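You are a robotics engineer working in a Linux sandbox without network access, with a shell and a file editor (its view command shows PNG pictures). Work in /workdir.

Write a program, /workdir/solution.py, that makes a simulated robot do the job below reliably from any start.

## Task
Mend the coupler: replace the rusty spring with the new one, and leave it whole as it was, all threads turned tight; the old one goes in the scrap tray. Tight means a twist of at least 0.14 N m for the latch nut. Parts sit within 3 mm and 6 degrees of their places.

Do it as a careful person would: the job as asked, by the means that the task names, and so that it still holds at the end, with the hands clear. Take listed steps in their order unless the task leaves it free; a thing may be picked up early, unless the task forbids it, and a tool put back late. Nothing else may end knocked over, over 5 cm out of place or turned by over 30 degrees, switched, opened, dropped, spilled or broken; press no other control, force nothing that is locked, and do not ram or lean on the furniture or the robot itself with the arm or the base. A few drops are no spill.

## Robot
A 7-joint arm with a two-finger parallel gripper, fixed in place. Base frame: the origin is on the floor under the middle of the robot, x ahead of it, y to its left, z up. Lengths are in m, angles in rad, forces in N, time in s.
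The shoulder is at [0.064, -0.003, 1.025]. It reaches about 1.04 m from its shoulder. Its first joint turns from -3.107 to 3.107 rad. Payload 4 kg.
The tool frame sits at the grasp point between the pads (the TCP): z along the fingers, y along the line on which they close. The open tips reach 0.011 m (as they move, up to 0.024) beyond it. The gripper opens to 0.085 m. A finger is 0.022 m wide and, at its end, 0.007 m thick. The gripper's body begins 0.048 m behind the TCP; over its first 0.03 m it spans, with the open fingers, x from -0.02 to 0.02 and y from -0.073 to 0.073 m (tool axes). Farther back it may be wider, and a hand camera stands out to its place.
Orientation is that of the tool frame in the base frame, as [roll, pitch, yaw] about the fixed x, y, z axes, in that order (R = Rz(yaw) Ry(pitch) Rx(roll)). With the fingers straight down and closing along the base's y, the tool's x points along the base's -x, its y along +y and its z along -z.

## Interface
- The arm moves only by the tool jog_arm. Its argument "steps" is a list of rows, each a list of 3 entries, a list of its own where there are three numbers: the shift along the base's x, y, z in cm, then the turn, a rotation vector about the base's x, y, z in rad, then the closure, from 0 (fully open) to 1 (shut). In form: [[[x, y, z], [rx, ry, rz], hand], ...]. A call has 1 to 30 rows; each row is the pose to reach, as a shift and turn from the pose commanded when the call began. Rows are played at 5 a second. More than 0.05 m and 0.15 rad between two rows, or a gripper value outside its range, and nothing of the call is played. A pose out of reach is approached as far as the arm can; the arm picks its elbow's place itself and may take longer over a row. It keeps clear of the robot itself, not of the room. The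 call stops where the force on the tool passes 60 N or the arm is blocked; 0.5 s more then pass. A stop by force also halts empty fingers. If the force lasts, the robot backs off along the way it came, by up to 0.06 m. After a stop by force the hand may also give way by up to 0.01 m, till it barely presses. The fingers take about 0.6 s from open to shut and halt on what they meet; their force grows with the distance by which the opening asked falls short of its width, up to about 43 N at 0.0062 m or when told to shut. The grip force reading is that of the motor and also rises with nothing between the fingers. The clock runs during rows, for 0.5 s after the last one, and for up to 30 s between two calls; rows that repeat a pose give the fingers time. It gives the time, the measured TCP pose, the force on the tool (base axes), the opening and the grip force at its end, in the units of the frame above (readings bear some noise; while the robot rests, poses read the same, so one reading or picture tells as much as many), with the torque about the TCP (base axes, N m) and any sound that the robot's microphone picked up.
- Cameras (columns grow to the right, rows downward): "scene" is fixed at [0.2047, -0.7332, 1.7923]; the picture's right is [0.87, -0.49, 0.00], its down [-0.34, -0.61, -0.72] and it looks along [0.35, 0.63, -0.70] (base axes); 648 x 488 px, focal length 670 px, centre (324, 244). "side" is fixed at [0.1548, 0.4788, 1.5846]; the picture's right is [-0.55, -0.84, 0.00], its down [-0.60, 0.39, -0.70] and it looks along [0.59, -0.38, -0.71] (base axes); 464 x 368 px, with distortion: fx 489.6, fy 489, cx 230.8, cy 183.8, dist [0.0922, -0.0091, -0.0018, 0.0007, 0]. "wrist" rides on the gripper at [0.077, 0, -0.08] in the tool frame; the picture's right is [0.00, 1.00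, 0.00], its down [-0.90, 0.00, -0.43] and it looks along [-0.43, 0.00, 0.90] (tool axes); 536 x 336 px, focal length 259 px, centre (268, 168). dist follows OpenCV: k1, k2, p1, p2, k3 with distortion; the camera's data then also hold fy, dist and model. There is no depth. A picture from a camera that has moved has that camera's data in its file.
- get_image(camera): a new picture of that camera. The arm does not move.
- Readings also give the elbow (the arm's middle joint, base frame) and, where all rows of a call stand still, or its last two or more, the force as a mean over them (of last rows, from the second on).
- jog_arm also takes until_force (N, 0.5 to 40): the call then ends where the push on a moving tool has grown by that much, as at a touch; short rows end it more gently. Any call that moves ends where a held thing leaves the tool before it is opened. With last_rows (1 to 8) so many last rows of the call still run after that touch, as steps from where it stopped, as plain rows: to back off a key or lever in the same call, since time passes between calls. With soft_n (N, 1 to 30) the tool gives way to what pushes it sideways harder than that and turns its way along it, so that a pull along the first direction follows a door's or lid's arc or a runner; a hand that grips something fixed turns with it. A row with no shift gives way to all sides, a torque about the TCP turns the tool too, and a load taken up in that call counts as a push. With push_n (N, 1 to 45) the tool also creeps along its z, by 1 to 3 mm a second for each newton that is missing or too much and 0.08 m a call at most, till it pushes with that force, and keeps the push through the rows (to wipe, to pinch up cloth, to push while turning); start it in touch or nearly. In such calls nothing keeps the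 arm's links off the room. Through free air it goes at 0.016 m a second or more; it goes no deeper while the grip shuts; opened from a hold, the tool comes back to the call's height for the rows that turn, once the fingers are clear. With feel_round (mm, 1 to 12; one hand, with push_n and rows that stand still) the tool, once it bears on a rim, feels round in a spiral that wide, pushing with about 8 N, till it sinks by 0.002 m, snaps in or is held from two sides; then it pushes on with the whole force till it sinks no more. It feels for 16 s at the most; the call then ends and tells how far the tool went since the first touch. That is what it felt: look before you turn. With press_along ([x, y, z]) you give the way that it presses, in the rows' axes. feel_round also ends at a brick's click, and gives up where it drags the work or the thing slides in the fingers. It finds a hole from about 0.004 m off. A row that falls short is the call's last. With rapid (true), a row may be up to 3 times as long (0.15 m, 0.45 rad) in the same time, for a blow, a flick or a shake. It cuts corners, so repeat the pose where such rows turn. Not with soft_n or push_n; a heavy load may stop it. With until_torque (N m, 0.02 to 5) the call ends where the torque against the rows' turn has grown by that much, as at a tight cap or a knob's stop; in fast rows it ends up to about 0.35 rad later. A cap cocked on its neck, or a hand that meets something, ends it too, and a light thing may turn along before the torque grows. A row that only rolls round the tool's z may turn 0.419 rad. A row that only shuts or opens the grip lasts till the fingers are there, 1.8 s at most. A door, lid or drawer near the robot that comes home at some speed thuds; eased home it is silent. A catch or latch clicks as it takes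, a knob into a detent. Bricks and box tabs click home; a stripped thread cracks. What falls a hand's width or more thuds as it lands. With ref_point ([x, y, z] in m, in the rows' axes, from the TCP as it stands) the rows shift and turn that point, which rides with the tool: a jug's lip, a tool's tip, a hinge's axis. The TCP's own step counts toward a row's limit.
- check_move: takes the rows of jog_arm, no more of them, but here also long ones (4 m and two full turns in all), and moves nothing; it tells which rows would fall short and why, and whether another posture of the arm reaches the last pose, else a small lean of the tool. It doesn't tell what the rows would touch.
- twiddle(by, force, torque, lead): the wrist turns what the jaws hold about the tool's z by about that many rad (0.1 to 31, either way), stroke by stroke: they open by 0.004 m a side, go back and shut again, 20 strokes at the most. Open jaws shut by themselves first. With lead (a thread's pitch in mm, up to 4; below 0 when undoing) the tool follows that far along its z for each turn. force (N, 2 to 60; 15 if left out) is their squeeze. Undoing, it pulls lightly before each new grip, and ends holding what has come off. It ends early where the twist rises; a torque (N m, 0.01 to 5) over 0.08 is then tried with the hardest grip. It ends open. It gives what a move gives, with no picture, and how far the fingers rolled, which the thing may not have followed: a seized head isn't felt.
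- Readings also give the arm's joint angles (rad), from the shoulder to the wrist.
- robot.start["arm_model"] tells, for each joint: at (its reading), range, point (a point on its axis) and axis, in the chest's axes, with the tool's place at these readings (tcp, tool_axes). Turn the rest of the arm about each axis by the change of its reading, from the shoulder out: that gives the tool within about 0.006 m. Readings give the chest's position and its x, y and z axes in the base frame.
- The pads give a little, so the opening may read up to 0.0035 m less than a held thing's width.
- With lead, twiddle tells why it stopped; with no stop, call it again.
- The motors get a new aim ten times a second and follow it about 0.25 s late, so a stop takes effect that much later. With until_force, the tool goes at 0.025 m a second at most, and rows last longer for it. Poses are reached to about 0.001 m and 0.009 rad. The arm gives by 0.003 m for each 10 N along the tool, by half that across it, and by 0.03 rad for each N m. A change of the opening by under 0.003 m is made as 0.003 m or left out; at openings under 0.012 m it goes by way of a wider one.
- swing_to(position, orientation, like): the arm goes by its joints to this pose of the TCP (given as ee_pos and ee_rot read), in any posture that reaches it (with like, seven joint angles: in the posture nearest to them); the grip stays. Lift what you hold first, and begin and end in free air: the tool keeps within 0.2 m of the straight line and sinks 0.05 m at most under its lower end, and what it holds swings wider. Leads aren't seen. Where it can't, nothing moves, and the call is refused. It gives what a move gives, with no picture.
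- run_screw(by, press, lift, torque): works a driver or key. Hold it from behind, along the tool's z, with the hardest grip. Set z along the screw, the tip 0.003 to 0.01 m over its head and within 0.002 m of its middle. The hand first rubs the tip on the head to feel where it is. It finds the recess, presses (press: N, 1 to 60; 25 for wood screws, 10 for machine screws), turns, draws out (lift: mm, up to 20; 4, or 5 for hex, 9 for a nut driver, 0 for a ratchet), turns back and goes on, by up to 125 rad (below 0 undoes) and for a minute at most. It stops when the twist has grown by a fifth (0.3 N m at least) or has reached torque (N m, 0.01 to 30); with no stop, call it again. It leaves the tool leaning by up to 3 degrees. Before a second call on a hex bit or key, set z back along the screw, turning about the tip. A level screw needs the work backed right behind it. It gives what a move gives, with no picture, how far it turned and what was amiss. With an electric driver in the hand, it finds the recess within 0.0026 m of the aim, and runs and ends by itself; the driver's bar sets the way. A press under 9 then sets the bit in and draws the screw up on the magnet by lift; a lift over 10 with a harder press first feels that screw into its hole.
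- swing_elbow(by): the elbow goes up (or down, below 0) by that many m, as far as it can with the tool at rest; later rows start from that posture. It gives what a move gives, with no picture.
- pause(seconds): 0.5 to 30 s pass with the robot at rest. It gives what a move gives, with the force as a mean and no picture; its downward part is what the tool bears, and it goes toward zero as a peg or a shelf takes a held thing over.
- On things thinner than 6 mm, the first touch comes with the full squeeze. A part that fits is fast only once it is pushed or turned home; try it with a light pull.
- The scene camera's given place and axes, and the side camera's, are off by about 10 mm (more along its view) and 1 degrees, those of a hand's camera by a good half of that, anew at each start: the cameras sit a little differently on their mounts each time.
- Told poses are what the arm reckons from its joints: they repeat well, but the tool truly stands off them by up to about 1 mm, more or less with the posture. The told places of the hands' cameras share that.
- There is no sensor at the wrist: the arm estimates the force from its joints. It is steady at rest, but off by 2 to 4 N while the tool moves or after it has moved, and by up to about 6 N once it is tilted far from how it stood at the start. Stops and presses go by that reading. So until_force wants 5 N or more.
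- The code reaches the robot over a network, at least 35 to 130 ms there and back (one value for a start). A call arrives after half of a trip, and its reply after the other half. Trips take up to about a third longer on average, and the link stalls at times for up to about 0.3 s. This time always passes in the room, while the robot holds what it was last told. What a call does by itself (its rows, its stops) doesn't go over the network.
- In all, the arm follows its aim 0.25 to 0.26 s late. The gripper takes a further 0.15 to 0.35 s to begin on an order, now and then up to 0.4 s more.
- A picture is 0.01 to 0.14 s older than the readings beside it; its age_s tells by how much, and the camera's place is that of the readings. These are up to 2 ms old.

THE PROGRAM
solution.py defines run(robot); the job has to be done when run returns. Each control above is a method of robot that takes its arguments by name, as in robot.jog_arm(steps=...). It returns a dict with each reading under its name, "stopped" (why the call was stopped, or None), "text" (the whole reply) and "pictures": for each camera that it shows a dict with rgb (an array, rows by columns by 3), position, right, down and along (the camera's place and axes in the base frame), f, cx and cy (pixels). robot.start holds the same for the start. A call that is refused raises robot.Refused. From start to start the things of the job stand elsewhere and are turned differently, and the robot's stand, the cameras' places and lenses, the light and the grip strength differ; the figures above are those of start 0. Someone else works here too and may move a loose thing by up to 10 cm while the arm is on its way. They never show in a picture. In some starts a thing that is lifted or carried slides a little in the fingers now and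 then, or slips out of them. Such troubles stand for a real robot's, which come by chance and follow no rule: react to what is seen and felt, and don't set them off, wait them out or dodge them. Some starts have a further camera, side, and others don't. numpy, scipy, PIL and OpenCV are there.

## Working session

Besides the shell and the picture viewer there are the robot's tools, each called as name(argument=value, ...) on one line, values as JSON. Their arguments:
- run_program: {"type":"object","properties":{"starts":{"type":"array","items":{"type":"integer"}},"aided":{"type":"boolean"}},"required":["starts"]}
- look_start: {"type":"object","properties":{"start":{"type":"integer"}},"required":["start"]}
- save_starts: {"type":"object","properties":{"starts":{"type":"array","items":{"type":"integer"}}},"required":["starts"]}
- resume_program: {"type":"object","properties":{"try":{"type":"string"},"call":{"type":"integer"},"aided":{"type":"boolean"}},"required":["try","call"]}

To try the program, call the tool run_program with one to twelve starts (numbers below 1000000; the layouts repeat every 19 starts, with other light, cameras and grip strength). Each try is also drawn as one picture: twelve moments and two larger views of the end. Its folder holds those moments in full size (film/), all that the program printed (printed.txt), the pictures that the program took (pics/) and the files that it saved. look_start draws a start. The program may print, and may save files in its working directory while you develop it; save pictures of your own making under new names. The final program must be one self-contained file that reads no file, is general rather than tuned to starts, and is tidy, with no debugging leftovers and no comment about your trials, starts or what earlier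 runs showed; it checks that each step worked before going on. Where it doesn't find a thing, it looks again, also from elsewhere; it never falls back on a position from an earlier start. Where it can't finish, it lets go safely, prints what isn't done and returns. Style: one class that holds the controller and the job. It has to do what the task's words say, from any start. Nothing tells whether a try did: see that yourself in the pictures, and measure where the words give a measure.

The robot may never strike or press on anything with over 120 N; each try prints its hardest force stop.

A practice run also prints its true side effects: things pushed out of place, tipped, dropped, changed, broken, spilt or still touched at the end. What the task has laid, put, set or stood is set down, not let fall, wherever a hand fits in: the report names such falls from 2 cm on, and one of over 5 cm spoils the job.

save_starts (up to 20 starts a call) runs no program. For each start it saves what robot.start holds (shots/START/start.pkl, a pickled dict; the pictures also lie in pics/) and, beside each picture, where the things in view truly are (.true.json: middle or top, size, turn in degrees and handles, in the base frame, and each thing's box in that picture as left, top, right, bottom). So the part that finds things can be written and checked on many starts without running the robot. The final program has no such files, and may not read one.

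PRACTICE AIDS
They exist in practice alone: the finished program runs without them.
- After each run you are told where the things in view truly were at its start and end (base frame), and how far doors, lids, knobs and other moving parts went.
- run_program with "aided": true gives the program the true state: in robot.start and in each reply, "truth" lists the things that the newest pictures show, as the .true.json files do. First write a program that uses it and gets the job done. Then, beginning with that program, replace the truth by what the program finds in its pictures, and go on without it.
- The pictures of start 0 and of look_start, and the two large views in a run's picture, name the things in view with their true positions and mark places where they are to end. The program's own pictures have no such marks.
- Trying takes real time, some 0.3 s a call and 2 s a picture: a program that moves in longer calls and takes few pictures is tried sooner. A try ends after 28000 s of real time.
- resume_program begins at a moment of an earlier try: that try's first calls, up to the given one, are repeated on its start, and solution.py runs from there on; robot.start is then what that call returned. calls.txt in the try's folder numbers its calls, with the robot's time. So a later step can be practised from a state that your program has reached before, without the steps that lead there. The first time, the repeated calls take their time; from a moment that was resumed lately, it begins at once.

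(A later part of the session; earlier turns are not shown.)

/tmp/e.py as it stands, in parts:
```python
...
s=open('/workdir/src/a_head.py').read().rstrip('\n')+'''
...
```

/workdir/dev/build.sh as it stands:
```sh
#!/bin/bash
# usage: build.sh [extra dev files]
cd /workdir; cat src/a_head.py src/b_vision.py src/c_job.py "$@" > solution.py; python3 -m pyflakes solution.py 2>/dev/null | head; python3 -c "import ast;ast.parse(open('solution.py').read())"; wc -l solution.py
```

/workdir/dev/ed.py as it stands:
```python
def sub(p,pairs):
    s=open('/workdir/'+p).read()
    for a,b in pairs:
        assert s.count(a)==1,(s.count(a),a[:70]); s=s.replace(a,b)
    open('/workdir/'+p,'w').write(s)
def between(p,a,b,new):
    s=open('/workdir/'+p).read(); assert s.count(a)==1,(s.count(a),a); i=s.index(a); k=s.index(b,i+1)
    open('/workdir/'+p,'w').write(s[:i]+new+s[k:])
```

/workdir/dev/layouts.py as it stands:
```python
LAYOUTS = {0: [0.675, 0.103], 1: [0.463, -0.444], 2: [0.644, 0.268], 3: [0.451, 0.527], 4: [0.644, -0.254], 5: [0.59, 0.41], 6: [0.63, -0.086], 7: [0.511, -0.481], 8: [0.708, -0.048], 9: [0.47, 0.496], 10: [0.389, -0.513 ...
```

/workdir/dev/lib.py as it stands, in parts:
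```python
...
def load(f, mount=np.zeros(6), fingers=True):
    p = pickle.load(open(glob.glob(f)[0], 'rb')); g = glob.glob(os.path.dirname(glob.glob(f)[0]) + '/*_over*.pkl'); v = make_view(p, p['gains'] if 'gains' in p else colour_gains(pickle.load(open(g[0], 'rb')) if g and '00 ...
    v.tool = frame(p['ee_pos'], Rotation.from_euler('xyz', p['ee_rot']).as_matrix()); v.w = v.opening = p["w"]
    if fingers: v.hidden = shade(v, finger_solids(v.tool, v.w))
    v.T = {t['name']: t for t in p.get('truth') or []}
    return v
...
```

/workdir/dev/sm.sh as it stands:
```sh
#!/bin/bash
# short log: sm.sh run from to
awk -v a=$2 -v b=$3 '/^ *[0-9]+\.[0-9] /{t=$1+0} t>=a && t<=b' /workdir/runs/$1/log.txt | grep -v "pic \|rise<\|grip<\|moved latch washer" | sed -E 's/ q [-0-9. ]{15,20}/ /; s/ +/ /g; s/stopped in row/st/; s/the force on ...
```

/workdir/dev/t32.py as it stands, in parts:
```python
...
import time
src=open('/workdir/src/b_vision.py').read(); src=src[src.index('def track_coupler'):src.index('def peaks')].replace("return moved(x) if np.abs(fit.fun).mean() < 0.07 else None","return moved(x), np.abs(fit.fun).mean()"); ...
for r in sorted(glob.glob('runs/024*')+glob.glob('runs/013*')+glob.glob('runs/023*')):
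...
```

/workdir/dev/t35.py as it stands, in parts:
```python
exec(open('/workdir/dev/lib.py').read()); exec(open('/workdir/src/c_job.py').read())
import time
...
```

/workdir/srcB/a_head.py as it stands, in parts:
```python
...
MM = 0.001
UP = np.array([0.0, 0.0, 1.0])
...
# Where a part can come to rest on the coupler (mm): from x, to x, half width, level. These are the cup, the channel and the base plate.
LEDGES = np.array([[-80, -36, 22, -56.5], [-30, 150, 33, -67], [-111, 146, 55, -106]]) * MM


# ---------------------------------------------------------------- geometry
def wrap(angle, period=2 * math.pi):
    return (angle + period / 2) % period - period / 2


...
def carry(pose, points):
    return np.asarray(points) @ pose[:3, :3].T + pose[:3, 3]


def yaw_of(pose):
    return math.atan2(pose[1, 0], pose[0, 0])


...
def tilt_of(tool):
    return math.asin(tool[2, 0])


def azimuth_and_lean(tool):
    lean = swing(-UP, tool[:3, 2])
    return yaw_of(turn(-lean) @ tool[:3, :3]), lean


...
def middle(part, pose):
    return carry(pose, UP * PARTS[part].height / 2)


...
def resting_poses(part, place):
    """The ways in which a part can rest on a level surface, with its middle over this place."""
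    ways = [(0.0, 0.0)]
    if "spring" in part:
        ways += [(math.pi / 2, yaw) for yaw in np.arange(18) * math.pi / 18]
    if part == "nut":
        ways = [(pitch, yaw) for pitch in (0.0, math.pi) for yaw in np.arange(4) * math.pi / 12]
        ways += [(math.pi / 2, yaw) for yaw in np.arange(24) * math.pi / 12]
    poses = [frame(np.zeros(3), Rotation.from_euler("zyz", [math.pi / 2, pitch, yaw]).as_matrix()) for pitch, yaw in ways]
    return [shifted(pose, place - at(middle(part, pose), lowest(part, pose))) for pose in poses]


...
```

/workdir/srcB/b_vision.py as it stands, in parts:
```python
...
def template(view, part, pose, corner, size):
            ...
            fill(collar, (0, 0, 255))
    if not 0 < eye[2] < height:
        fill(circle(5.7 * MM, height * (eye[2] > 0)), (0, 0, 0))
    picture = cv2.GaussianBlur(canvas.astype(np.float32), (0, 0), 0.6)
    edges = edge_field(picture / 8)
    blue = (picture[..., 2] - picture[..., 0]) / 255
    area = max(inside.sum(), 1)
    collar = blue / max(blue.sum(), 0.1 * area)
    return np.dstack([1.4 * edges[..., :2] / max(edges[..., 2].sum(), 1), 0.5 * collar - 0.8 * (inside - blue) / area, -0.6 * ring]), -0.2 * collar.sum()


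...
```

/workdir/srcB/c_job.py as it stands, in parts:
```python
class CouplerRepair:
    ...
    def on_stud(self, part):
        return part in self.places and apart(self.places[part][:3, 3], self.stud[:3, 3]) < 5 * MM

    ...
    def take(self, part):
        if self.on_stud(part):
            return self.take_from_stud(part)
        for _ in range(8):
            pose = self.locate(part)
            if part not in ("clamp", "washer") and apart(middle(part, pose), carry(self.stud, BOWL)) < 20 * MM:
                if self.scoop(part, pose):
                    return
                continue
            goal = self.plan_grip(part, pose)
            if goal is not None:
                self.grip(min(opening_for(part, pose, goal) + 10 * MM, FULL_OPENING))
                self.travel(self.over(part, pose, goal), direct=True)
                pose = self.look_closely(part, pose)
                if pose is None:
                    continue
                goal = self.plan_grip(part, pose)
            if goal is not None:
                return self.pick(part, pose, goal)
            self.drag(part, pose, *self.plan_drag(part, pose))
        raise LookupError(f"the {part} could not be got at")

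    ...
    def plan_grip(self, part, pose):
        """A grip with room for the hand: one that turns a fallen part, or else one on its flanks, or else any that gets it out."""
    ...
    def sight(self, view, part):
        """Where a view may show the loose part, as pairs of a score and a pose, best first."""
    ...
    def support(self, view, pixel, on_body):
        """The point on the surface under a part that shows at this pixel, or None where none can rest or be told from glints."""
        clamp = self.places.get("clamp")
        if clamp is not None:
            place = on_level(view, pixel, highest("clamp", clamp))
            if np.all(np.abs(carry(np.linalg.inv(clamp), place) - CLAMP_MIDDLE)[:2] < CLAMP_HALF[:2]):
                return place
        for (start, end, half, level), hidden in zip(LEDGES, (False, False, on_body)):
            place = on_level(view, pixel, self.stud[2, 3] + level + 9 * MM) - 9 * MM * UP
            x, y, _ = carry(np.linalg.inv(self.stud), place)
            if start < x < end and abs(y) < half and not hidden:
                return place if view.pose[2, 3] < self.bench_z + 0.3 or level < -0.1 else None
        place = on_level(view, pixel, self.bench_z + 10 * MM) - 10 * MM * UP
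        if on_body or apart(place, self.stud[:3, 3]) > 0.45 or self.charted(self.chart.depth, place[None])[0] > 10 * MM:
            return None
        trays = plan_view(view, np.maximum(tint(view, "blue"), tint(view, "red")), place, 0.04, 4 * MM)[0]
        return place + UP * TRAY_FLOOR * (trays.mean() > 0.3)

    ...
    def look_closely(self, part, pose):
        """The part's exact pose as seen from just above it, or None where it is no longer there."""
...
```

```bash
cd /workdir && cp srcB/b_vision.py src/b_vision.py && rm -rf srcB && python3 - <<'E'
exec(open('/workdir/dev/ed.py').read())
sub('src/b_vision.py',[("""    return np.dstack([1.4 * edges[..., :2] / max(edges[..., 2].sum(), 1), 0.5 * collar - 0.8 * (inside - blue) / area, -0.6 * ring]), -0.2 * collar.sum()
""","""    weights = np.dstack([1.4 * edges[..., :2] / max(edges[..., 2].sum(), 1), 0.55 * collar - 0.8 * (inside - blue) / area, -0.6 * ring])
    return weights, -0.1 * (part == "nut") - 0.1 * collar.sum()
""")])
E
grep -h "sight washer" runs/02[4-9]*/log.txt | cut -c1-170 | head -40
```

```text
      sight washer 0.39 [ 270.8  180.6 -103.5] up1 0.28 [ 281.1  177.6 -103.5] up1 0.27 [ 266.   169.2 -103.5] up1 true (array([ -56.6,   83.6, -115.5]), 180)
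      sight washer 0.81 [ -55.3   84.2 -115.5] up1 0.75 [ -54.2   84.6 -115.5] up1 0.31 [-31.8  21.6 -56.5] up1 true (array([ -56.6,   83.6, -115.5]), 180)
      sight washer 0.89 [ -55.4   83.3 -115.5] up1 0.49 [-59.6  -1.9 -56.5] up1 0.48 [-58.8  -4.8 -56.5] up1 true (array([ -56.6,   83.6, -115.5]), 180)
      sight washer 0.94 [ -55.8   83.4 -115.5] up1 0.86 [ -55.2   83.4 -115.5] up1 0.43 [-60.6  -1.7 -56.5] up1 true (array([ -56.6,   83.6, -115.5]), 180)
      sight washer 0.55 [-67.   10.5 -56.5] up1 0.40 [-42.1   4.1 -18.4] up1 0.13 [-27.4 -11.7 -18.4] up1 true (array([ -2.5,   5.2, -17.5]), 0)
      sight washer 0.20 [-85.5   9.9 -56.5] up1 0.18 [-12.    6.9 -18.4] up1 0.15 [-21.3  25.3 -65.5] up1 true (array([ -2.5,   5.2, -17.5]), 0)
      sight washer 0.51 [-55.4  11.8 -56.5] up1 0.45 [-63.3   1.2 -56.5] up1 0.24 [-18.1  -5.5 -18.4] up1 true (array([ -2.5,   5.2, -17.5]), 0)
      sight washer 0.21 [ -98.8   51.6 -115.5] up1 0.16 [-100.4  -30.2 -104.5] up1 0.12 [-104.6   -8.1 -104.5] up1 true (array([ -2.5,   5.2, -17.5]), 0)
      sight washer 0.42 [-62.1 -11.7 -56.5] up1 0.37 [-69.    9.6 -56.5] up1 0.29 [  3.2  19.3 -65.5] up1 true (array([ -2.5,   5.2, -17.5]), 0)
      sight washer 0.31 [-104.6   49.8 -115.5] up1 0.28 [-38.9  20.1 -56.5] up1 0.27 [ 133.    44.4 -104.5] up1 true (array([ -2.5,   5.2, -17.5]), 0)
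      sight washer 0.31 [ 254.3  -98.  -111.5] up1 0.28 [ 219.3   42.4 -111.5] up1 0.27 [133.3 -13.6 -65.5] up1 true (array([ -2.5,   5.2, -17.5]), 0)
      sight washer 0.35 [ -93.6  -34.5 -104.5] up1 0.31 [-48.   -8.8 -56.5] up1 0.30 [ 128.4  -42.5 -104.5] up1 true (array([ -2.5,   5.2, -17.5]), 0)
      sight washer 0.46 [-66.4  10.5 -56.5] up1 0.29 [-41.8 -16.9 -18.4] up1 0.28 [-51.3  -6.7 -56.5] up1 true (array([ -2.5,   5.2, -17.5]), 0)
      sight washer 0.36 [ 336.5   61.2 -111.5] up1 0.36 [-10.3   7.6 -18.4] up1 0.29 [ 261.1  -98.3 -111.5] up1 true (array([ -2.5,   5.2, -17.5]), 0)
      sight washer 0.56 [ 214.6   43.4 -115.5] up1 0.53 [ 212.7   43.9 -111.5] up1 0.39 [-10.4   7.7 -18.4] up1 true (array([ -2.5,   5.2, -17.5]), 0)
      sight washer 0.49 [-45.8   3.1 -18.4] up1 0.30 [ 325.1   59.5 -111.5] up1 0.29 [ 125.4   41.4 -104.5] up1 true (array([ -2.5,   5.2, -17.5]), 0)
      sight washer 0.35 [ 215.8   41.  -111.5] up1 0.32 [133.9 -13.  -65.5] up1 0.27 [ 248.3 -102.4 -111.5] up1 true (array([ -2.5,   5.2, -17.5]), 0)
      sight washer 0.46 [-57.9  10.9 -56.5] up1 0.43 [-62.4   0.4 -56.5] up1 0.38 [-63.1   1.2 -56.5] up1 true (array([ -2.5,   5.2, -17.5]), 0)
      sight washer 0.51 [-55.3  11.1 -56.5] up1 0.41 [-62.6   1.7 -56.5] up1 0.25 [-10.7   8.1 -18.4] up1 true (array([ -2.5,   5.2, -17.5]), 0)
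      sight washer 0.50 [-67.    9.5 -56.5] up1 0.36 [-43.3   4.6 -18.4] up1 0.29 [-33.4   8.6 -18.4] up1 true (array([ -2.5,   5.2, -17.5]), 0)
      sight washer 0.33 [-47.   -1.  -18.4] up1 0.19 [ -9.9   8.5 -18.4] up1 0.13 [-19.8  26.6 -65.5] up1 true (array([ -2.5,   5.2, -17.5]), 0)
      sight washer 0.50 [-60.5   0.5 -56.5] up1 0.45 [-62.8   1.4 -56.5] up1 0.28 [-44.6  -3.3 -18.4] up1 true (array([ -2.5,   5.2, -17.5]), 0)
      sight washer 0.21 [ -98.    51.6 -115.5] up1 0.19 [-104.7  -31.  -104.5] up1 0.16 [ -97.2  -29.  -104.5] up1 true (array([ -2.5,   5.2, -17.5]), 0)
      sight washer 0.41 [-62.1 -11.5 -56.5] up1 0.34 [  3.3  19.2 -65.5] up1 0.34 [-69.1   9.8 -56.5] up1 true (array([ -2.5,   5.2, -17.5]), 0)
      sight washer 0.37 [-105.3   50.4 -115.5] up1 0.29 [ 132.5   44.  -104.5] up1 0.27 [-39.7  20.6 -56.5] up1 true (array([ -2.5,   5.2, -17.5]), 0)
      sight washer 0.31 [134.1 -14.2 -65.5] up1 0.30 [ 254.7  -98.3 -111.5] up1 0.26 [ 218.8   42.6 -111.5] up1 true (array([ -2.5,   5.2, -17.5]), 0)
      sight washer 0.36 [ -95.5  -34.3 -104.5] up1 0.34 [-48.4  -9.5 -56.5] up1 0.28 [-35.   -0.6 -18.4] up1 true (array([ -2.5,   5.2, -17.5]), 0)
      sight washer 0.43 [-67.    9.8 -56.5] up1 0.29 [-41.2 -16.1 -18.4] up1 0.28 [-60.5  28.8 -56.5] up1 true (array([ -2.5,   5.2, -17.5]), 0)
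      sight washer 0.37 [ 335.4   62.7 -111.5] up1 0.34 [-411.8  185.  -115.5] up1 0.28 [ 261.7  -99.9 -111.5] up1 true (array([ -2.5,   5.2, -17.5]), 0)
      sight washer 0.49 [ 214.6   43.9 -115.5] up1 0.49 [ 212.2   42.8 -111.5] up1 0.27 [ 180.1 -252.8 -115.5] up1 true (array([ -2.5,   5.2, -17.5]), 0)
      sight washer 0.51 [-45.9   2.5 -18.4] up1 0.50 [-45.9   2.6 -18.4] up1 0.28 [ 325.3   61.1 -111.5] up1 true (array([ -2.5,   5.2, -17.5]), 0)
      sight washer 0.52 [-55.7  10.9 -56.5] up1 0.38 [-63.    1.5 -56.5] up1 0.22 [ 14.9 -22.8 -65.5] up1 true (array([ -2.5,   5.2, -17.5]), 0)
      sight washer 0.47 [-56.7  11.9 -56.5] up1 0.45 [-61.9   0.6 -56.5] up1 0.41 [-61.9   1.5 -56.5] up1 true (array([ -2.5,   5.2, -17.5]), 0)
      sight washer 0.35 [ 216.    40.9 -111.5] up1 0.28 [ 250.  -102.4 -111.5] up1 0.26 [142.6 -13.3 -65.5] up1 true (array([ -2.5,   5.2, -17.5]), 0)
      sight washer 0.48 [-66.4  10.  -56.5] up1 0.35 [-42.9   5.  -18.4] up1 0.32 [-68.6   3.4 -56.5] up1 true (array([ -2.5,   5.2, -17.5]), 0)
      sight washer 0.16 [-64.3  -8.8 -56.5] up1 0.14 [  0.3  17.1 -65.5] up1 -0.03 [-128.8   61.4 -115.5] up1 true (array([ -2.5,   5.2, -17.5]), 0)
      sight washer 0.51 [-60.9  -0.  -56.5] up1 0.46 [-63.1   0.9 -56.5] up1 0.23 [-43.9  -3.3 -18.4] up1 true (array([ -2.5,   5.2, -17.5]), 0)
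      sight washer 0.21 [ -98.1   51.  -115.5] up1 0.21 [-101.    47.7 -104.5] up1 0.17 [-104.3  -30.7 -104.5] up1 true (array([ -2.5,   5.2, -17.5]), 0)
      sight washer 0.42 [-61.4 -11.7 -56.5] up1 0.36 [-69.2  10.  -56.5] up1 0.26 [-11.    9.4 -18.4] up1 true (array([ -2.5,   5.2, -17.5]), 0)
      sight washer 0.29 [-106.3   49.7 -115.5] up1 0.26 [-47.5  21.  -56.5] up1 0.25 [136.7 -12.7 -65.5] up1 true (array([ -2.5,   5.2, -17.5]), 0)
```

```bash
cd /workdir && cat > dev/plan.py <<'E'
UNTIL = 600
S, N = 'new spring', 'nut'
PLAN = {16: (['remove_nut', 'remove_clamp'], [(S, -48, 9, 0), (S, -60, 20, 0), (S, -78, -8, 0), (S, -60, -21, 0), (S, -80, 8, 0), (S, -52, -20, 0)]),
        17: (['remove_nut'], [(N, -68, -8, 1), (N, -57, 12, 0), (N, -76, 0, 0), (N, -60, -19, 0), (N, -62, 5, 0)]),
        18: (['remove_nut'], [(N, -50, 3, 1), (N, -74, -12, 0), (N, -44, 8, 0), (N, -56, -11, 0.5), (N, -66, 17, 0)]),
        1: (['remove_nut'], [(N, -4, 27, 0), (N, -20, -26, 0), (N, 8, -22, 1), (N, -30, 22, 0.5)])}
E
dev/build.sh dev/wrap.py dev/layouts.py dev/plan.py dev/e7.py
```

```text
1898 solution.py
```

run_program(starts=[35,36,37,39], aided=true)

```text
start 35: the program ran to its end; ended at 645 s after 297 calls; force stops 0; side effects: none; picture: runs/030_start35/film.png
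truly, at the start (base frame, m): ball coupler middle [0.677, 0.045, 0.798], turned 71.0 degrees; new spring middle [0.605, -0.18, 0.761], turned 90.0 degrees; ball clamp middle [0.667, 0.018, 0.83], turned 71.0 degrees; latch washer middle [0.67, 0.027, 0.837], turned 71.0 degrees; latch nut middle [0.67, 0.027, 0.846], turned 71.0 degrees; rusty spring middle [0.67, 0.027, 0.807], turned 71.0 degrees; scrap top [0.669, 0.32, 0.744], turned 95.0 degrees; coupler leaflet middle [0.398, 0.055, 0.873], turned 87.0 degrees
truly, at the end (base frame, m): ball coupler middle [0.677, 0.046, 0.798], turned 71.0 degrees; new spring middle [0.55, 0.051, 0.749], turned -20.0 degrees; ball clamp middle [0.59, 0.201, 0.746], turned 70.0 degrees; latch washer middle [0.594, 0.21, 0.753], turned 70.0 degrees; latch nut middle [0.577, 0.13, 0.747], turned 101.0 degrees; rusty spring middle [0.67, 0.027, 0.807], turned 71.0 degrees; scrap top [0.669, 0.32, 0.744], turned 95.0 degrees; coupler leaflet middle [0.398, 0.055, 0.873], turned 87.0 degrees; latch parts tray middle [0.65, -0.2, 0.746], turned 90.0 degrees; scrap tray middle [0.669, 0.32, 0.754], turned 95.0 degrees; blue bullet plug middle [0.623, -0.334, 0.746], turned -90.0 degrees; blue test lead middle [0.496, -0.35, 0.742]; blue bullet plug middle [0.623, -0.366, 0.746], turned -90.0 degrees; leg eye middle [0.93, 0.18, 0.752], turned 85.0 degrees
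ok ('new spring', -48, 9, 0)
ok ('new spring', -60, 20, 0)
ok ('new spring', -78, -8, 0)
ok ('new spring', -60, -21, 0)

start 36: the program ran to its end; ended at 673 s after 281 calls; force stops 0; side effects: none; picture: runs/030_start36/film.png
truly, at the start (base frame, m): ball coupler middle [0.648, 0.151, 0.798], turned 78.0 degrees; new spring middle [0.584, -0.09, 0.761], turned 93.0 degrees; ball clamp middle [0.642, 0.122, 0.83], turned 78.0 degrees; latch washer middle [0.644, 0.132, 0.837], turned 78.0 degrees; latch nut middle [0.644, 0.132, 0.846], turned 78.0 degrees; rusty spring middle [0.644, 0.132, 0.807], turned 78.0 degrees; scrap top [0.629, 0.428, 0.744], turned 103.0 degrees; coupler leaflet middle [0.385, 0.159, 0.873], turned 91.0 degrees; latch parts tray middle [0.63, -0.107, 0.746], turned 93.0 degrees; blue test lead middle [0.496, -0.25, 0.742]; blue bullet plug middle [0.623, -0.234, 0.746], turned -90.0 degrees; yellow test lead middle [0.496, -0.305, 0.742]
truly, at the end (base frame, m): ball coupler middle [0.648, 0.151, 0.798], turned 78.0 degrees; new spring middle [0.584, -0.09, 0.761], turned 93.0 degrees; ball clamp middle [0.641, 0.123, 0.83], turned 71.0 degrees; latch washer middle [0.644, 0.131, 0.838], turned 72.0 degrees; latch nut middle [0.539, 0.251, 0.747], turned -72.0 degrees; rusty spring middle [0.644, 0.132, 0.807], turned 78.0 degrees; scrap top [0.629, 0.428, 0.744], turned 103.0 degrees; coupler leaflet middle [0.385, 0.159, 0.873], turned 91.0 degrees; scrap tray middle [0.629, 0.428, 0.754], turned 103.0 degrees; brown bullet plug middle [0.623, 0.549, 0.746], turned -90.0 degrees; brown test lead middle [0.496, 0.565, 0.742]; latch parts tray middle [0.63, -0.107, 0.746], turned 93.0 degrees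; brown bullet plug middle [0.623, 0.581, 0.746], turned -90.0 degrees; green bullet plug middle [0.623, 0.604, 0.746], turned -90.0 degrees; green test lead middle [0.496, 0.62, 0.742]; leg eye middle [0.93, 0.28, 0.752], turned 85.0 degrees
ok ('nut', -68, -8, 1)
ok ('nut', -57, 12, 0)
ok ('nut', -76, 0, 0)
Trying again, since the fingers missed the nut.
ok ('nut', -60, -19, 0)

start 37: the program ran to its end; ended at 700 s after 273 calls; force stops 0; side effects: none; picture: runs/030_start37/film.png
truly, at the start (base frame, m): ball coupler middle [0.675, 0.273, 0.798], turned 106.0 degrees; new spring middle [0.599, 0.017, 0.761], turned 98.0 degrees; ball clamp middle [0.683, 0.245, 0.83], turned 106.0 degrees; latch washer middle [0.681, 0.254, 0.837], turned 106.0 degrees; latch nut middle [0.681, 0.254, 0.846], turned 106.0 degrees; rusty spring middle [0.681, 0.254, 0.807], turned 106.0 degrees; scrap top [0.652, 0.52, 0.744], turned 83.0 degrees; coupler leaflet middle [0.404, 0.276, 0.873], turned 87.0 degrees; tow bar swivel fork middle [-0.019, 0.788, 0.985], turned to -0.0 degrees (shut 0.0, open 90.0)
truly, at the end (base frame, m): ball coupler middle [0.675, 0.273, 0.798], turned 106.0 degrees; new spring middle [0.599, 0.017, 0.761], turned 98.0 degrees; ball clamp middle [0.683, 0.245, 0.83], turned 106.0 degrees; latch washer middle [0.681, 0.254, 0.838], turned 106.0 degrees; latch nut middle [0.704, 0.194, 0.81], turned -125.0 degrees; rusty spring middle [0.681, 0.254, 0.807], turned 106.0 degrees; scrap top [0.652, 0.52, 0.744], turned 83.0 degrees; coupler leaflet middle [0.404, 0.276, 0.873], turned 87.0 degrees; latch parts tray middle [0.647, 0.003, 0.746], turned 98.0 degrees; blue bullet plug middle [0.623, -0.134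, 0.746], turned -90.0 degrees; scrap tray middle [0.652, 0.52, 0.754], turned 83.0 degrees; blue bullet plug middle [0.623, -0.166, 0.746], turned -90.0 degrees; blue test lead middle [0.496, -0.15, 0.742]; yellow bullet plug middle [0.623, -0.189, 0.746], turned -90.0 degrees; leg eye middle [0.93, 0.38, 0.752], turned 85.0 degrees; yellow bullet plug middle [0.623, -0.221, 0.746], turned -90.0 degrees
truly, parts that move: tow bar swivel fork turns from 0 (shut) to 90 (open) degrees: -0 at the start, -0 to -0 on the way, -0 at the end
ok ('nut', -50, 3, 1)
ok ('nut', -74, -12, 0)
time

start 39: the program ran to its end; ended at 325 s after 74 calls; force stops 0; side effects: none; picture: runs/030_start39/film.png
truly, at the start (base frame, m): ball coupler middle [0.463, -0.444, 0.798], turned 40.0 degrees; new spring middle [0.258, -0.568, 0.761], turned 43.0 degrees; ball clamp middle [0.44, -0.463, 0.83], turned 40.0 degrees; latch washer middle [0.448, -0.457, 0.837], turned 40.0 degrees; latch nut middle [0.448, -0.457, 0.846], turned 40.0 degrees; rusty spring middle [0.448, -0.457, 0.807], turned 40.0 degrees; scrap top [0.674, -0.282, 0.744], turned 53.0 degrees; coupler leaflet middle [0.275, -0.281, 0.873], turned 47.0 degrees; brown test lead middle [0.644, -0.057, 0.742]; green test lead middle [0.683, -0.018, 0.742]; brown bullet plug middle [0.723, -0.158, 0.746], turned -135.0 degrees; scrap tray middle [0.674, -0.282, 0.754], turned 53.0 degrees; brown bullet plug middle [0.745, -0.136, 0.746], turned -135.0 degrees
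truly, at the end (base frame, m): ball coupler middle [0.463, -0.444, 0.798], turned 40.0 degrees; new spring middle [0.258, -0.568, 0.761], turned 43.0 degrees; ball clamp middle [0.44, -0.463, 0.83], turned 35.0 degrees; latch washer middle [0.447, -0.457, 0.838], turned 35.0 degrees; latch nut middle [0.437, -0.429, 0.827], turned 56.0 degrees; rusty spring middle [0.447, -0.457, 0.807], turned 39.0 degrees; scrap top [0.674, -0.282, 0.744], turned 53.0 degrees; coupler leaflet middle [0.275, -0.281, 0.873], turned 47.0 degrees; latch parts tray middle [0.274, -0.614, 0.746], turned 43.0 degrees; scrap tray middle [0.674, -0.282, 0.754], turned 53.0 degrees; leg eye middle [0.75, -0.566, 0.752], turned 40.0 degrees; blue bullet plug middle [0.169, -0.712, 0.746], turned -135.0 degrees; blue bullet plug middle [0.146, -0.735, 0.746], turned -135.0 degrees; blue test lead middle [0.068, -0.633, 0.742]; yellow bullet plug middle [0.13, -0.751, 0.746], turned -135.0 degrees; brown bullet plug middle [0.723, -0.158, 0.746], turned -135.0 degrees
Trying again, since the fingers met something on the way to the clamp.
FAILED ('nut', -4, 27, 0) the hand has no room to take the nut
```

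```bash
cd /workdir && cat > dev/f.sh <<'E'
#!/bin/bash
W=${W:-130} /workdir/dev/sm.sh $1 $2 $3 | grep -v "look_at\|seek<\|overview<\|scoop<take\|let_go\|drop<\|<drop\|close\|<put_aside\|<set_down\|drag<take\|drag<scoop" | sed -E 's/(sight [a-z ]+[0-9.]+ \[[^]]*\] up-?[0-9]).*true/\1 true/' | awk '/sight/{if(s++>1) next} !/sight/{s=0} {print}'
E
chmod +x dev/f.sh; W=190 dev/f.sh 030_start39 270 330; echo; W=190 dev/f.sh 030_start37 440 700 | tail -40
```

```text
 270.6 pick<take [ 499.3 -252.9 791.6] az 41 lean 0 F [-1.5, -2.5, 1.1] w 30.8/0.0N 
 272.4 pick<take [ 499.1 -253.7 764.5] az 41 lean 0 F [-1.0, -1.0, 0.9] w 30.8/0.1N 
!! INJECT nut -4 27 0
!! the nut slipped out of the fingers
== gather
 sight nut 0.81 [ -9.7 26.4 -57.5] up0 true (([ 3.3, 29.3, -25.4]), 71)
 settle nut [-11. 19.6 -57.5] yaw 169.7
 sight nut 0.70 [ 7.1 28.2 -11.5] up0 true (([ 3.3, 29.3, -25.4]), 71)
 sight nut 0.86 [-11.8 25.6 -57.5] up0 true (([ 3.3, 29.3, -25.4]), 71)
 settle nut [-13.1 18.8 -57.5] yaw 169.7
 plan False
 302.4 pick<take_from_stud [ 447.6 -456.6 894.7] az 40 lean 0 F [-1.6, -3.2, -2.4] w 50.4/0.0N 
 moved latch nut [0.431, -0.432, 0.831] -> [0.436, -0.429, 0.827] 54.0 66
 304.9 pick<take_from_stud [ 448.3 -456.1 860.4] az 40 lean 0 F [-1.1, -3.5, -0.6] w 50.4/0.0N st 9: F
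 306.4 pick<take_from_stud [ 447.4 -456.8 859.6] az 40 lean 0 F [0.4, -3.1, 1.1] w 47.9/0.5N st 5: F
!! the fingers met something on the way to the clamp
 settle clamp [ -0. 0. -31.4] yaw -5.6
 sight nut 0.85 [ 3.4 23.5 -57.5] up0 true (([ 9.8, 27.7, -29.4]), 65)
 sight nut 0.70 [ -5. 24.2 -57.5] up0 true (([ 9.8, 27.7, -29.4]), 65)
 settle nut [ -6.2 17.4 -57.5] yaw 169.7
 plan False
FAILED ('nut', -4, 27, 0) the hand has no room to take the nut
!! the hand has no room to take the nut

 sight nut 0.98 [ 16.9 123.4 -110. ] up1 true (([ 16.8, 123.8, -109.6]), 0)
 settle nut [ 16.9 123.4 -117. ] yaw -0.8
== drop
 sight nut 0.97 [ 16.7 123.4 -110. ] up1 true (([ 16.8, 123.8, -109.6]), 0)
 settle nut [ 16.7 123.4 -117. ] yaw -0.8
 plan az 0 tilt 0.00 side 0 room 18.1
 plan az 0 tilt 0.00 side 0 room 18.4
 454.0 pick<take [557.4 236. 791.5] az 106 lean 0 F [0.3, -0.4, 2.4] w 30.5/0.1N 
 455.8 pick<take [557.4 234.9 764.8] az 106 lean 0 F [-0.1, 0.6, 2.1] w 30.5/0.2N 
!! INJECT nut -44 8 0
!! the nut slipped out of the fingers
== gather
 sight nut 0.83 [-67.6 -11.2 -47. ] up0 true (([-67.2, -11.4, -46.6]), 90)
 sight nut 0.76 [-66.7 -11. -47. ] up0 true (([-67.2, -11.4, -46.6]), 90)
 settle nut [-68.6 -17.7 -47. ] yaw 164.2
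 sight nut 0.80 [-66.7 -10.8 -47. ] up0 true (([-67.2, -11.4, -46.6]), 90)
 settle nut [-68.6 -17.5 -47. ] yaw 164.2
 480.3 feel_down<drag [705. 194. 843.3] az 61 lean 0 F [0.6, 0.9, 3.0] w 0.0/23.1N st 8: F
 moved latch nut [0.71, 0.192, 0.81] -> [0.704, 0.195, 0.81] -126.0 135
 sight nut 0.44 [-177.1 -18.7 -103.5] up0 true (([-63.6, -6.2, -46.6]), 134)
 sight nut 0.47 [ 13.7 -3.7 -57.5] up0 true (([-63.6, -6.2, -46.6]), 134)
 settle nut [-178.8 -28.1 -103.5] yaw 179.2
 plan az 89 tilt -0.42 side 3 room 21.2
 546.2 take<gather [747.9 80.1 897.2] az -55 lean 14 F [1.5, 0.1, 0.2] w 42.9/0.0N 
 550.7 take<gather [744.6 85.6 800. ] az -165 lean 24 F [2.2, 2.5, 0.1] w 42.9/0.2N 
 sight nut 0.52 [-177.6 -21.1 -103.5] up0 true (([-63.6, -6.2, -46.6]), 134)
 sight nut 0.48 [ 13.5 -3.9 -57.5] up0 true (([-63.6, -6.2, -46.6]), 134)
 settle nut [-177.7 -28.1 -103.5] yaw 179.2
 plan az 89 tilt -0.42 side 3 room 20.2
 608.2 take<gather [708.4 142. 932. ] az -127 lean 24 F [0.8, 2.0, 0.8] w 43.2/0.0N 
 610.8 take<gather [744.4 87. 800.6] az -165 lean 24 F [0.8, 1.5, 0.8] w 43.2/0.0N 
 sight nut 0.54 [-178.4 -20.7 -103.5] up0 true (([-63.6, -6.2, -46.6]), 134)
 sight nut 0.42 [-222.8 -14.3 -107.5] up0 true (([-63.6, -6.2, -46.6]), 134)
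 settle nut [-178.5 -27.7 -103.5] yaw 179.2
 plan az 89 tilt -0.42 side 3 room 21.0
 672.1 take<gather [708.2 140.4 932.5] az -127 lean 24 F [0.8, 1.3, 0.7] w 43.2/0.0N 
 674.6 take<gather [744.3 86.3 800.2] az -165 lean 24 F [1.5, 1.9, 2.0] w 43.2/0.1N 
 sight nut 0.53 [-179.5 -21.1 -103.5] up0 true (([-63.6, -6.2, -46.6]), 134)
 sight nut 0.45 [ 13.6 -4. -57.5] up0 true (([-63.6, -6.2, -46.6]), 134)
```

```bash
cd /workdir && python3 - <<'E'
exec(open('/workdir/dev/ed.py').read())
sub('src/a_head.py',[
("""        ways += [(math.pi / 2, yaw) for yaw in np.arange(24) * math.pi / 12]
""","""        ways += [(math.pi / 2, yaw) for yaw in np.arange(24) * math.pi / 12] + [(0.75 * math.pi, yaw) for yaw in np.arange(12) * math.pi / 6]
"""),
("""LEDGES = np.array([[-80, -36, 22, -56.5], [-30, 150, 33, -67], [-111, 146, 55, -106]]) * MM
""","""LEDGES = np.array([[-80, -36, 22, -56.5], [-30, 150, 33, -67], [-111, 146, 55, -106]]) * MM
# While the clamp is on, a part can also lodge between it and the top of a wall.
BESIDE_CLAMP = np.array([-36, 22, 38, -34]) * MM
"""),
])
sub('src/c_job.py',[
("""        for (start, end, half, level), hidden in zip(LEDGES, (False, False, on_body)):
""","""        for start, end, half, level in [BESIDE_CLAMP] * bool(self.on_stud("clamp")) + list(LEDGES[:2] if on_body else LEDGES):
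"""),
("and abs(y) < half and not hidden:","and abs(y) < half:"),
("""                pose = self.look_closely(part, pose)
                if pose is None:
                    continue
""","""                sighted, pose = pose, self.look_closely(part, pose)
                if pose is None:
                    self.misses.append(middle(part, sighted))
                    continue
"""),
])
E
cat > dev/t39.py <<'E'
exec(open('/workdir/dev/lib.py').read()); exec(open('/workdir/src/c_job.py').read())
class J(CouplerRepair):
    def __init__(s,r):
        s.__dict__.update(pickle.load(open(r+'/state.pk','rb'))); s.doubtful={}; s.misses=[]; s.held=None
for r,ns in (('runs/030_start39',range(5,14)),('runs/027_start102',range(6,11)),('runs/030_start37',range(21,28))):
    j=J(r); j.places.pop('nut')
    for n in ns:
        fs=glob.glob('%s/%03d_seek.pkl'%(r,n))
        if not fs: continue
        v=load(fs[0]); t=v.T.get('latch nut'); S=j.sight(v,'nut')
        g=j.plan_grip('nut',S[0][1]) if S and '37' not in r else None
        print(r[5:],n,*['%.2f %s %.1f'%(s,(carry(np.linalg.inv(j.stud),middle('nut',p))*1000).round(),p[2,2]) for s,p in S[:2]],'true',t and ((carry(np.linalg.inv(j.stud),t['centre'])*1000).round(),t['tilt']), g is not None and 'grip az %.0f tilt %.1f tip %s'%(math.degrees(wrap(azimuth_and_lean(g)[0]-yaw_of(j.stud))),tilt_of(g),(carry(np.linalg.inv(j.stud)@g,UP*.0245)*1000).round()))
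E
python3 dev/t39.py; grep -n "pic\|drag" runs/030_start37/log.txt | sed -n 20,42p | cut -c1-60 | tr '\n' ' '
```

```text
030_start39 5 1.01 [ 172.  122. -110.] 1.0 0.29 [ 217.   37. -102.] -0.7 true (array([ 172.,  121., -109.]), 0) grip az 0 tilt 0.0 tip [ 172.  122. -116.]
030_start39 8 0.97 [  3.  28. -24.] 0.0 0.79 [  4.  28. -24.] 0.0 true (array([  3.,  29., -25.]), 71) grip az 90 tilt 0.0 tip [  3.  35. -33.]
030_start39 9 0.93 [  3.  28. -24.] 0.0 0.75 [  4.  27. -24.] 0.0 true (array([  3.,  29., -25.]), 71) grip az 90 tilt 0.0 tip [  3.  35. -33.]
030_start39 10 1.00 [  3.  28. -24.] 0.0 0.84 [  3.  28. -24.] 0.0 true (array([  3.,  29., -25.]), 71) grip az 90 tilt 0.0 tip [  3.  35. -33.]
030_start39 12 0.82 [ 10.  26. -24.] 0.0 0.80 [  9.  25. -24.] 0.0 true (array([ 10.,  28., -29.]), 65) grip az 90 tilt 0.0 tip [ 10.  33. -33.]
030_start39 13 0.77 [ 10.  26. -24.] 0.0 0.68 [ 13.  24. -24.] 0.0 true (array([ 10.,  28., -29.]), 65) grip az 67 tilt 0.0 tip [ 12.  30. -33.]
027_start102 7 0.57 [ -8.  23. -23.] -0.7 0.54 [ -8.  23. -23.] -0.7 true (array([ -7.,  30., -29.]), 154) False
027_start102 8 0.59 [ -8.  24. -23.] -0.7 0.52 [ -9.  24. -23.] -0.7 true (array([ -7.,  30., -29.]), 154) grip az 90 tilt 0.0 tip [ -8.  31. -33.]
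027_start102 9 0.68 [ -9.  15. -24.] 0.0 0.53 [-13.  27. -24.] 0.0 true (array([-21.,  13., -56.]), 90) False
027_start102 10 0.49 [ -5.  12. -11.] 0.0 0.48 [-35.   2. -10.] -0.7 true (array([-21.,  13., -56.]), 90) grip az -90 tilt 0.8 tip [ -5.  21. -12.]
030_start37 21 0.97 [  17.  123. -110.] 1.0 0.46 [-234.  146. -103.] 0.0 true (array([  17.,  124., -110.]), 0) False
030_start37 23 0.83 [-68. -11. -47.] 0.0 0.77 [-68. -11. -47.] 0.0 true (array([-67., -11., -47.]), 90) False
030_start37 24 0.76 [-67. -11. -47.] 0.0 0.74 [-63.  -0. -47.] 0.0 true (array([-67., -11., -47.]), 90) False
030_start37 25 0.80 [-67. -11. -47.] 0.0 0.65 [-64.  -0. -47.] 0.0 true (array([-67., -11., -47.]), 90) False
030_start37 26 0.44 [-177.  -19. -103.] 0.0 0.43 [-154.  208. -102.] -0.7 true (array([-64.,  -6., -47.]), 134) False
030_start37 27 0.47 [ 14.  -4. -57.] 0.0 0.41 [-223.  -14. -107.] 0.0 true (array([-64.,  -6., -47.]), 134) False
115:      pic 011_look_at_stud 117:      pic 012_seek 122:      pic 013_seek 128:      pic 014_look_closely 131: 383.1 pick<take [556.9 236.7 792.3] az 106 lean 0 F [0. 132: 385.0 pick<take [556.8 236.  764.8] az 106 lean 0 F [0. 143:      pic 015_seek 146:      pic 016_seek 150:      pic 017_seek 153: 405.4 grip<drag [686.6 178.9 896.4] az 106 lean 0 F [1. 154: 406.9 drag<scoop [684.5 198.1 846.1] az 91 lean 0 F [0. 155: 409.2 feel_down<drag [685.7 198.  838. ] az 91 lean 0 F 157: 410.4 drag<scoop [701.2 198.4 838. ] az 91 lean 0 F [-3 158: 411.4 rise<drag [700.9 197.7 891.9] az 91 lean 0 F [1.1 159: 412.7 grip<drag [701.2 197.7 891.8] az 91 lean 0 F [1.0 161:      pic 018_seek 179:      pic 019_look_at_stud 181:      pic 020_seek 186:      pic 021_seek 192:      pic 022_look_closely 195: 454.0 pick<take [557.4 236.  791.5] az 106 lean 0 F [0. 196: 455.8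 pick<take [557.4 234.9 764.8] az 106 lean 0 F [-0 207:      pic 023_seek 
```

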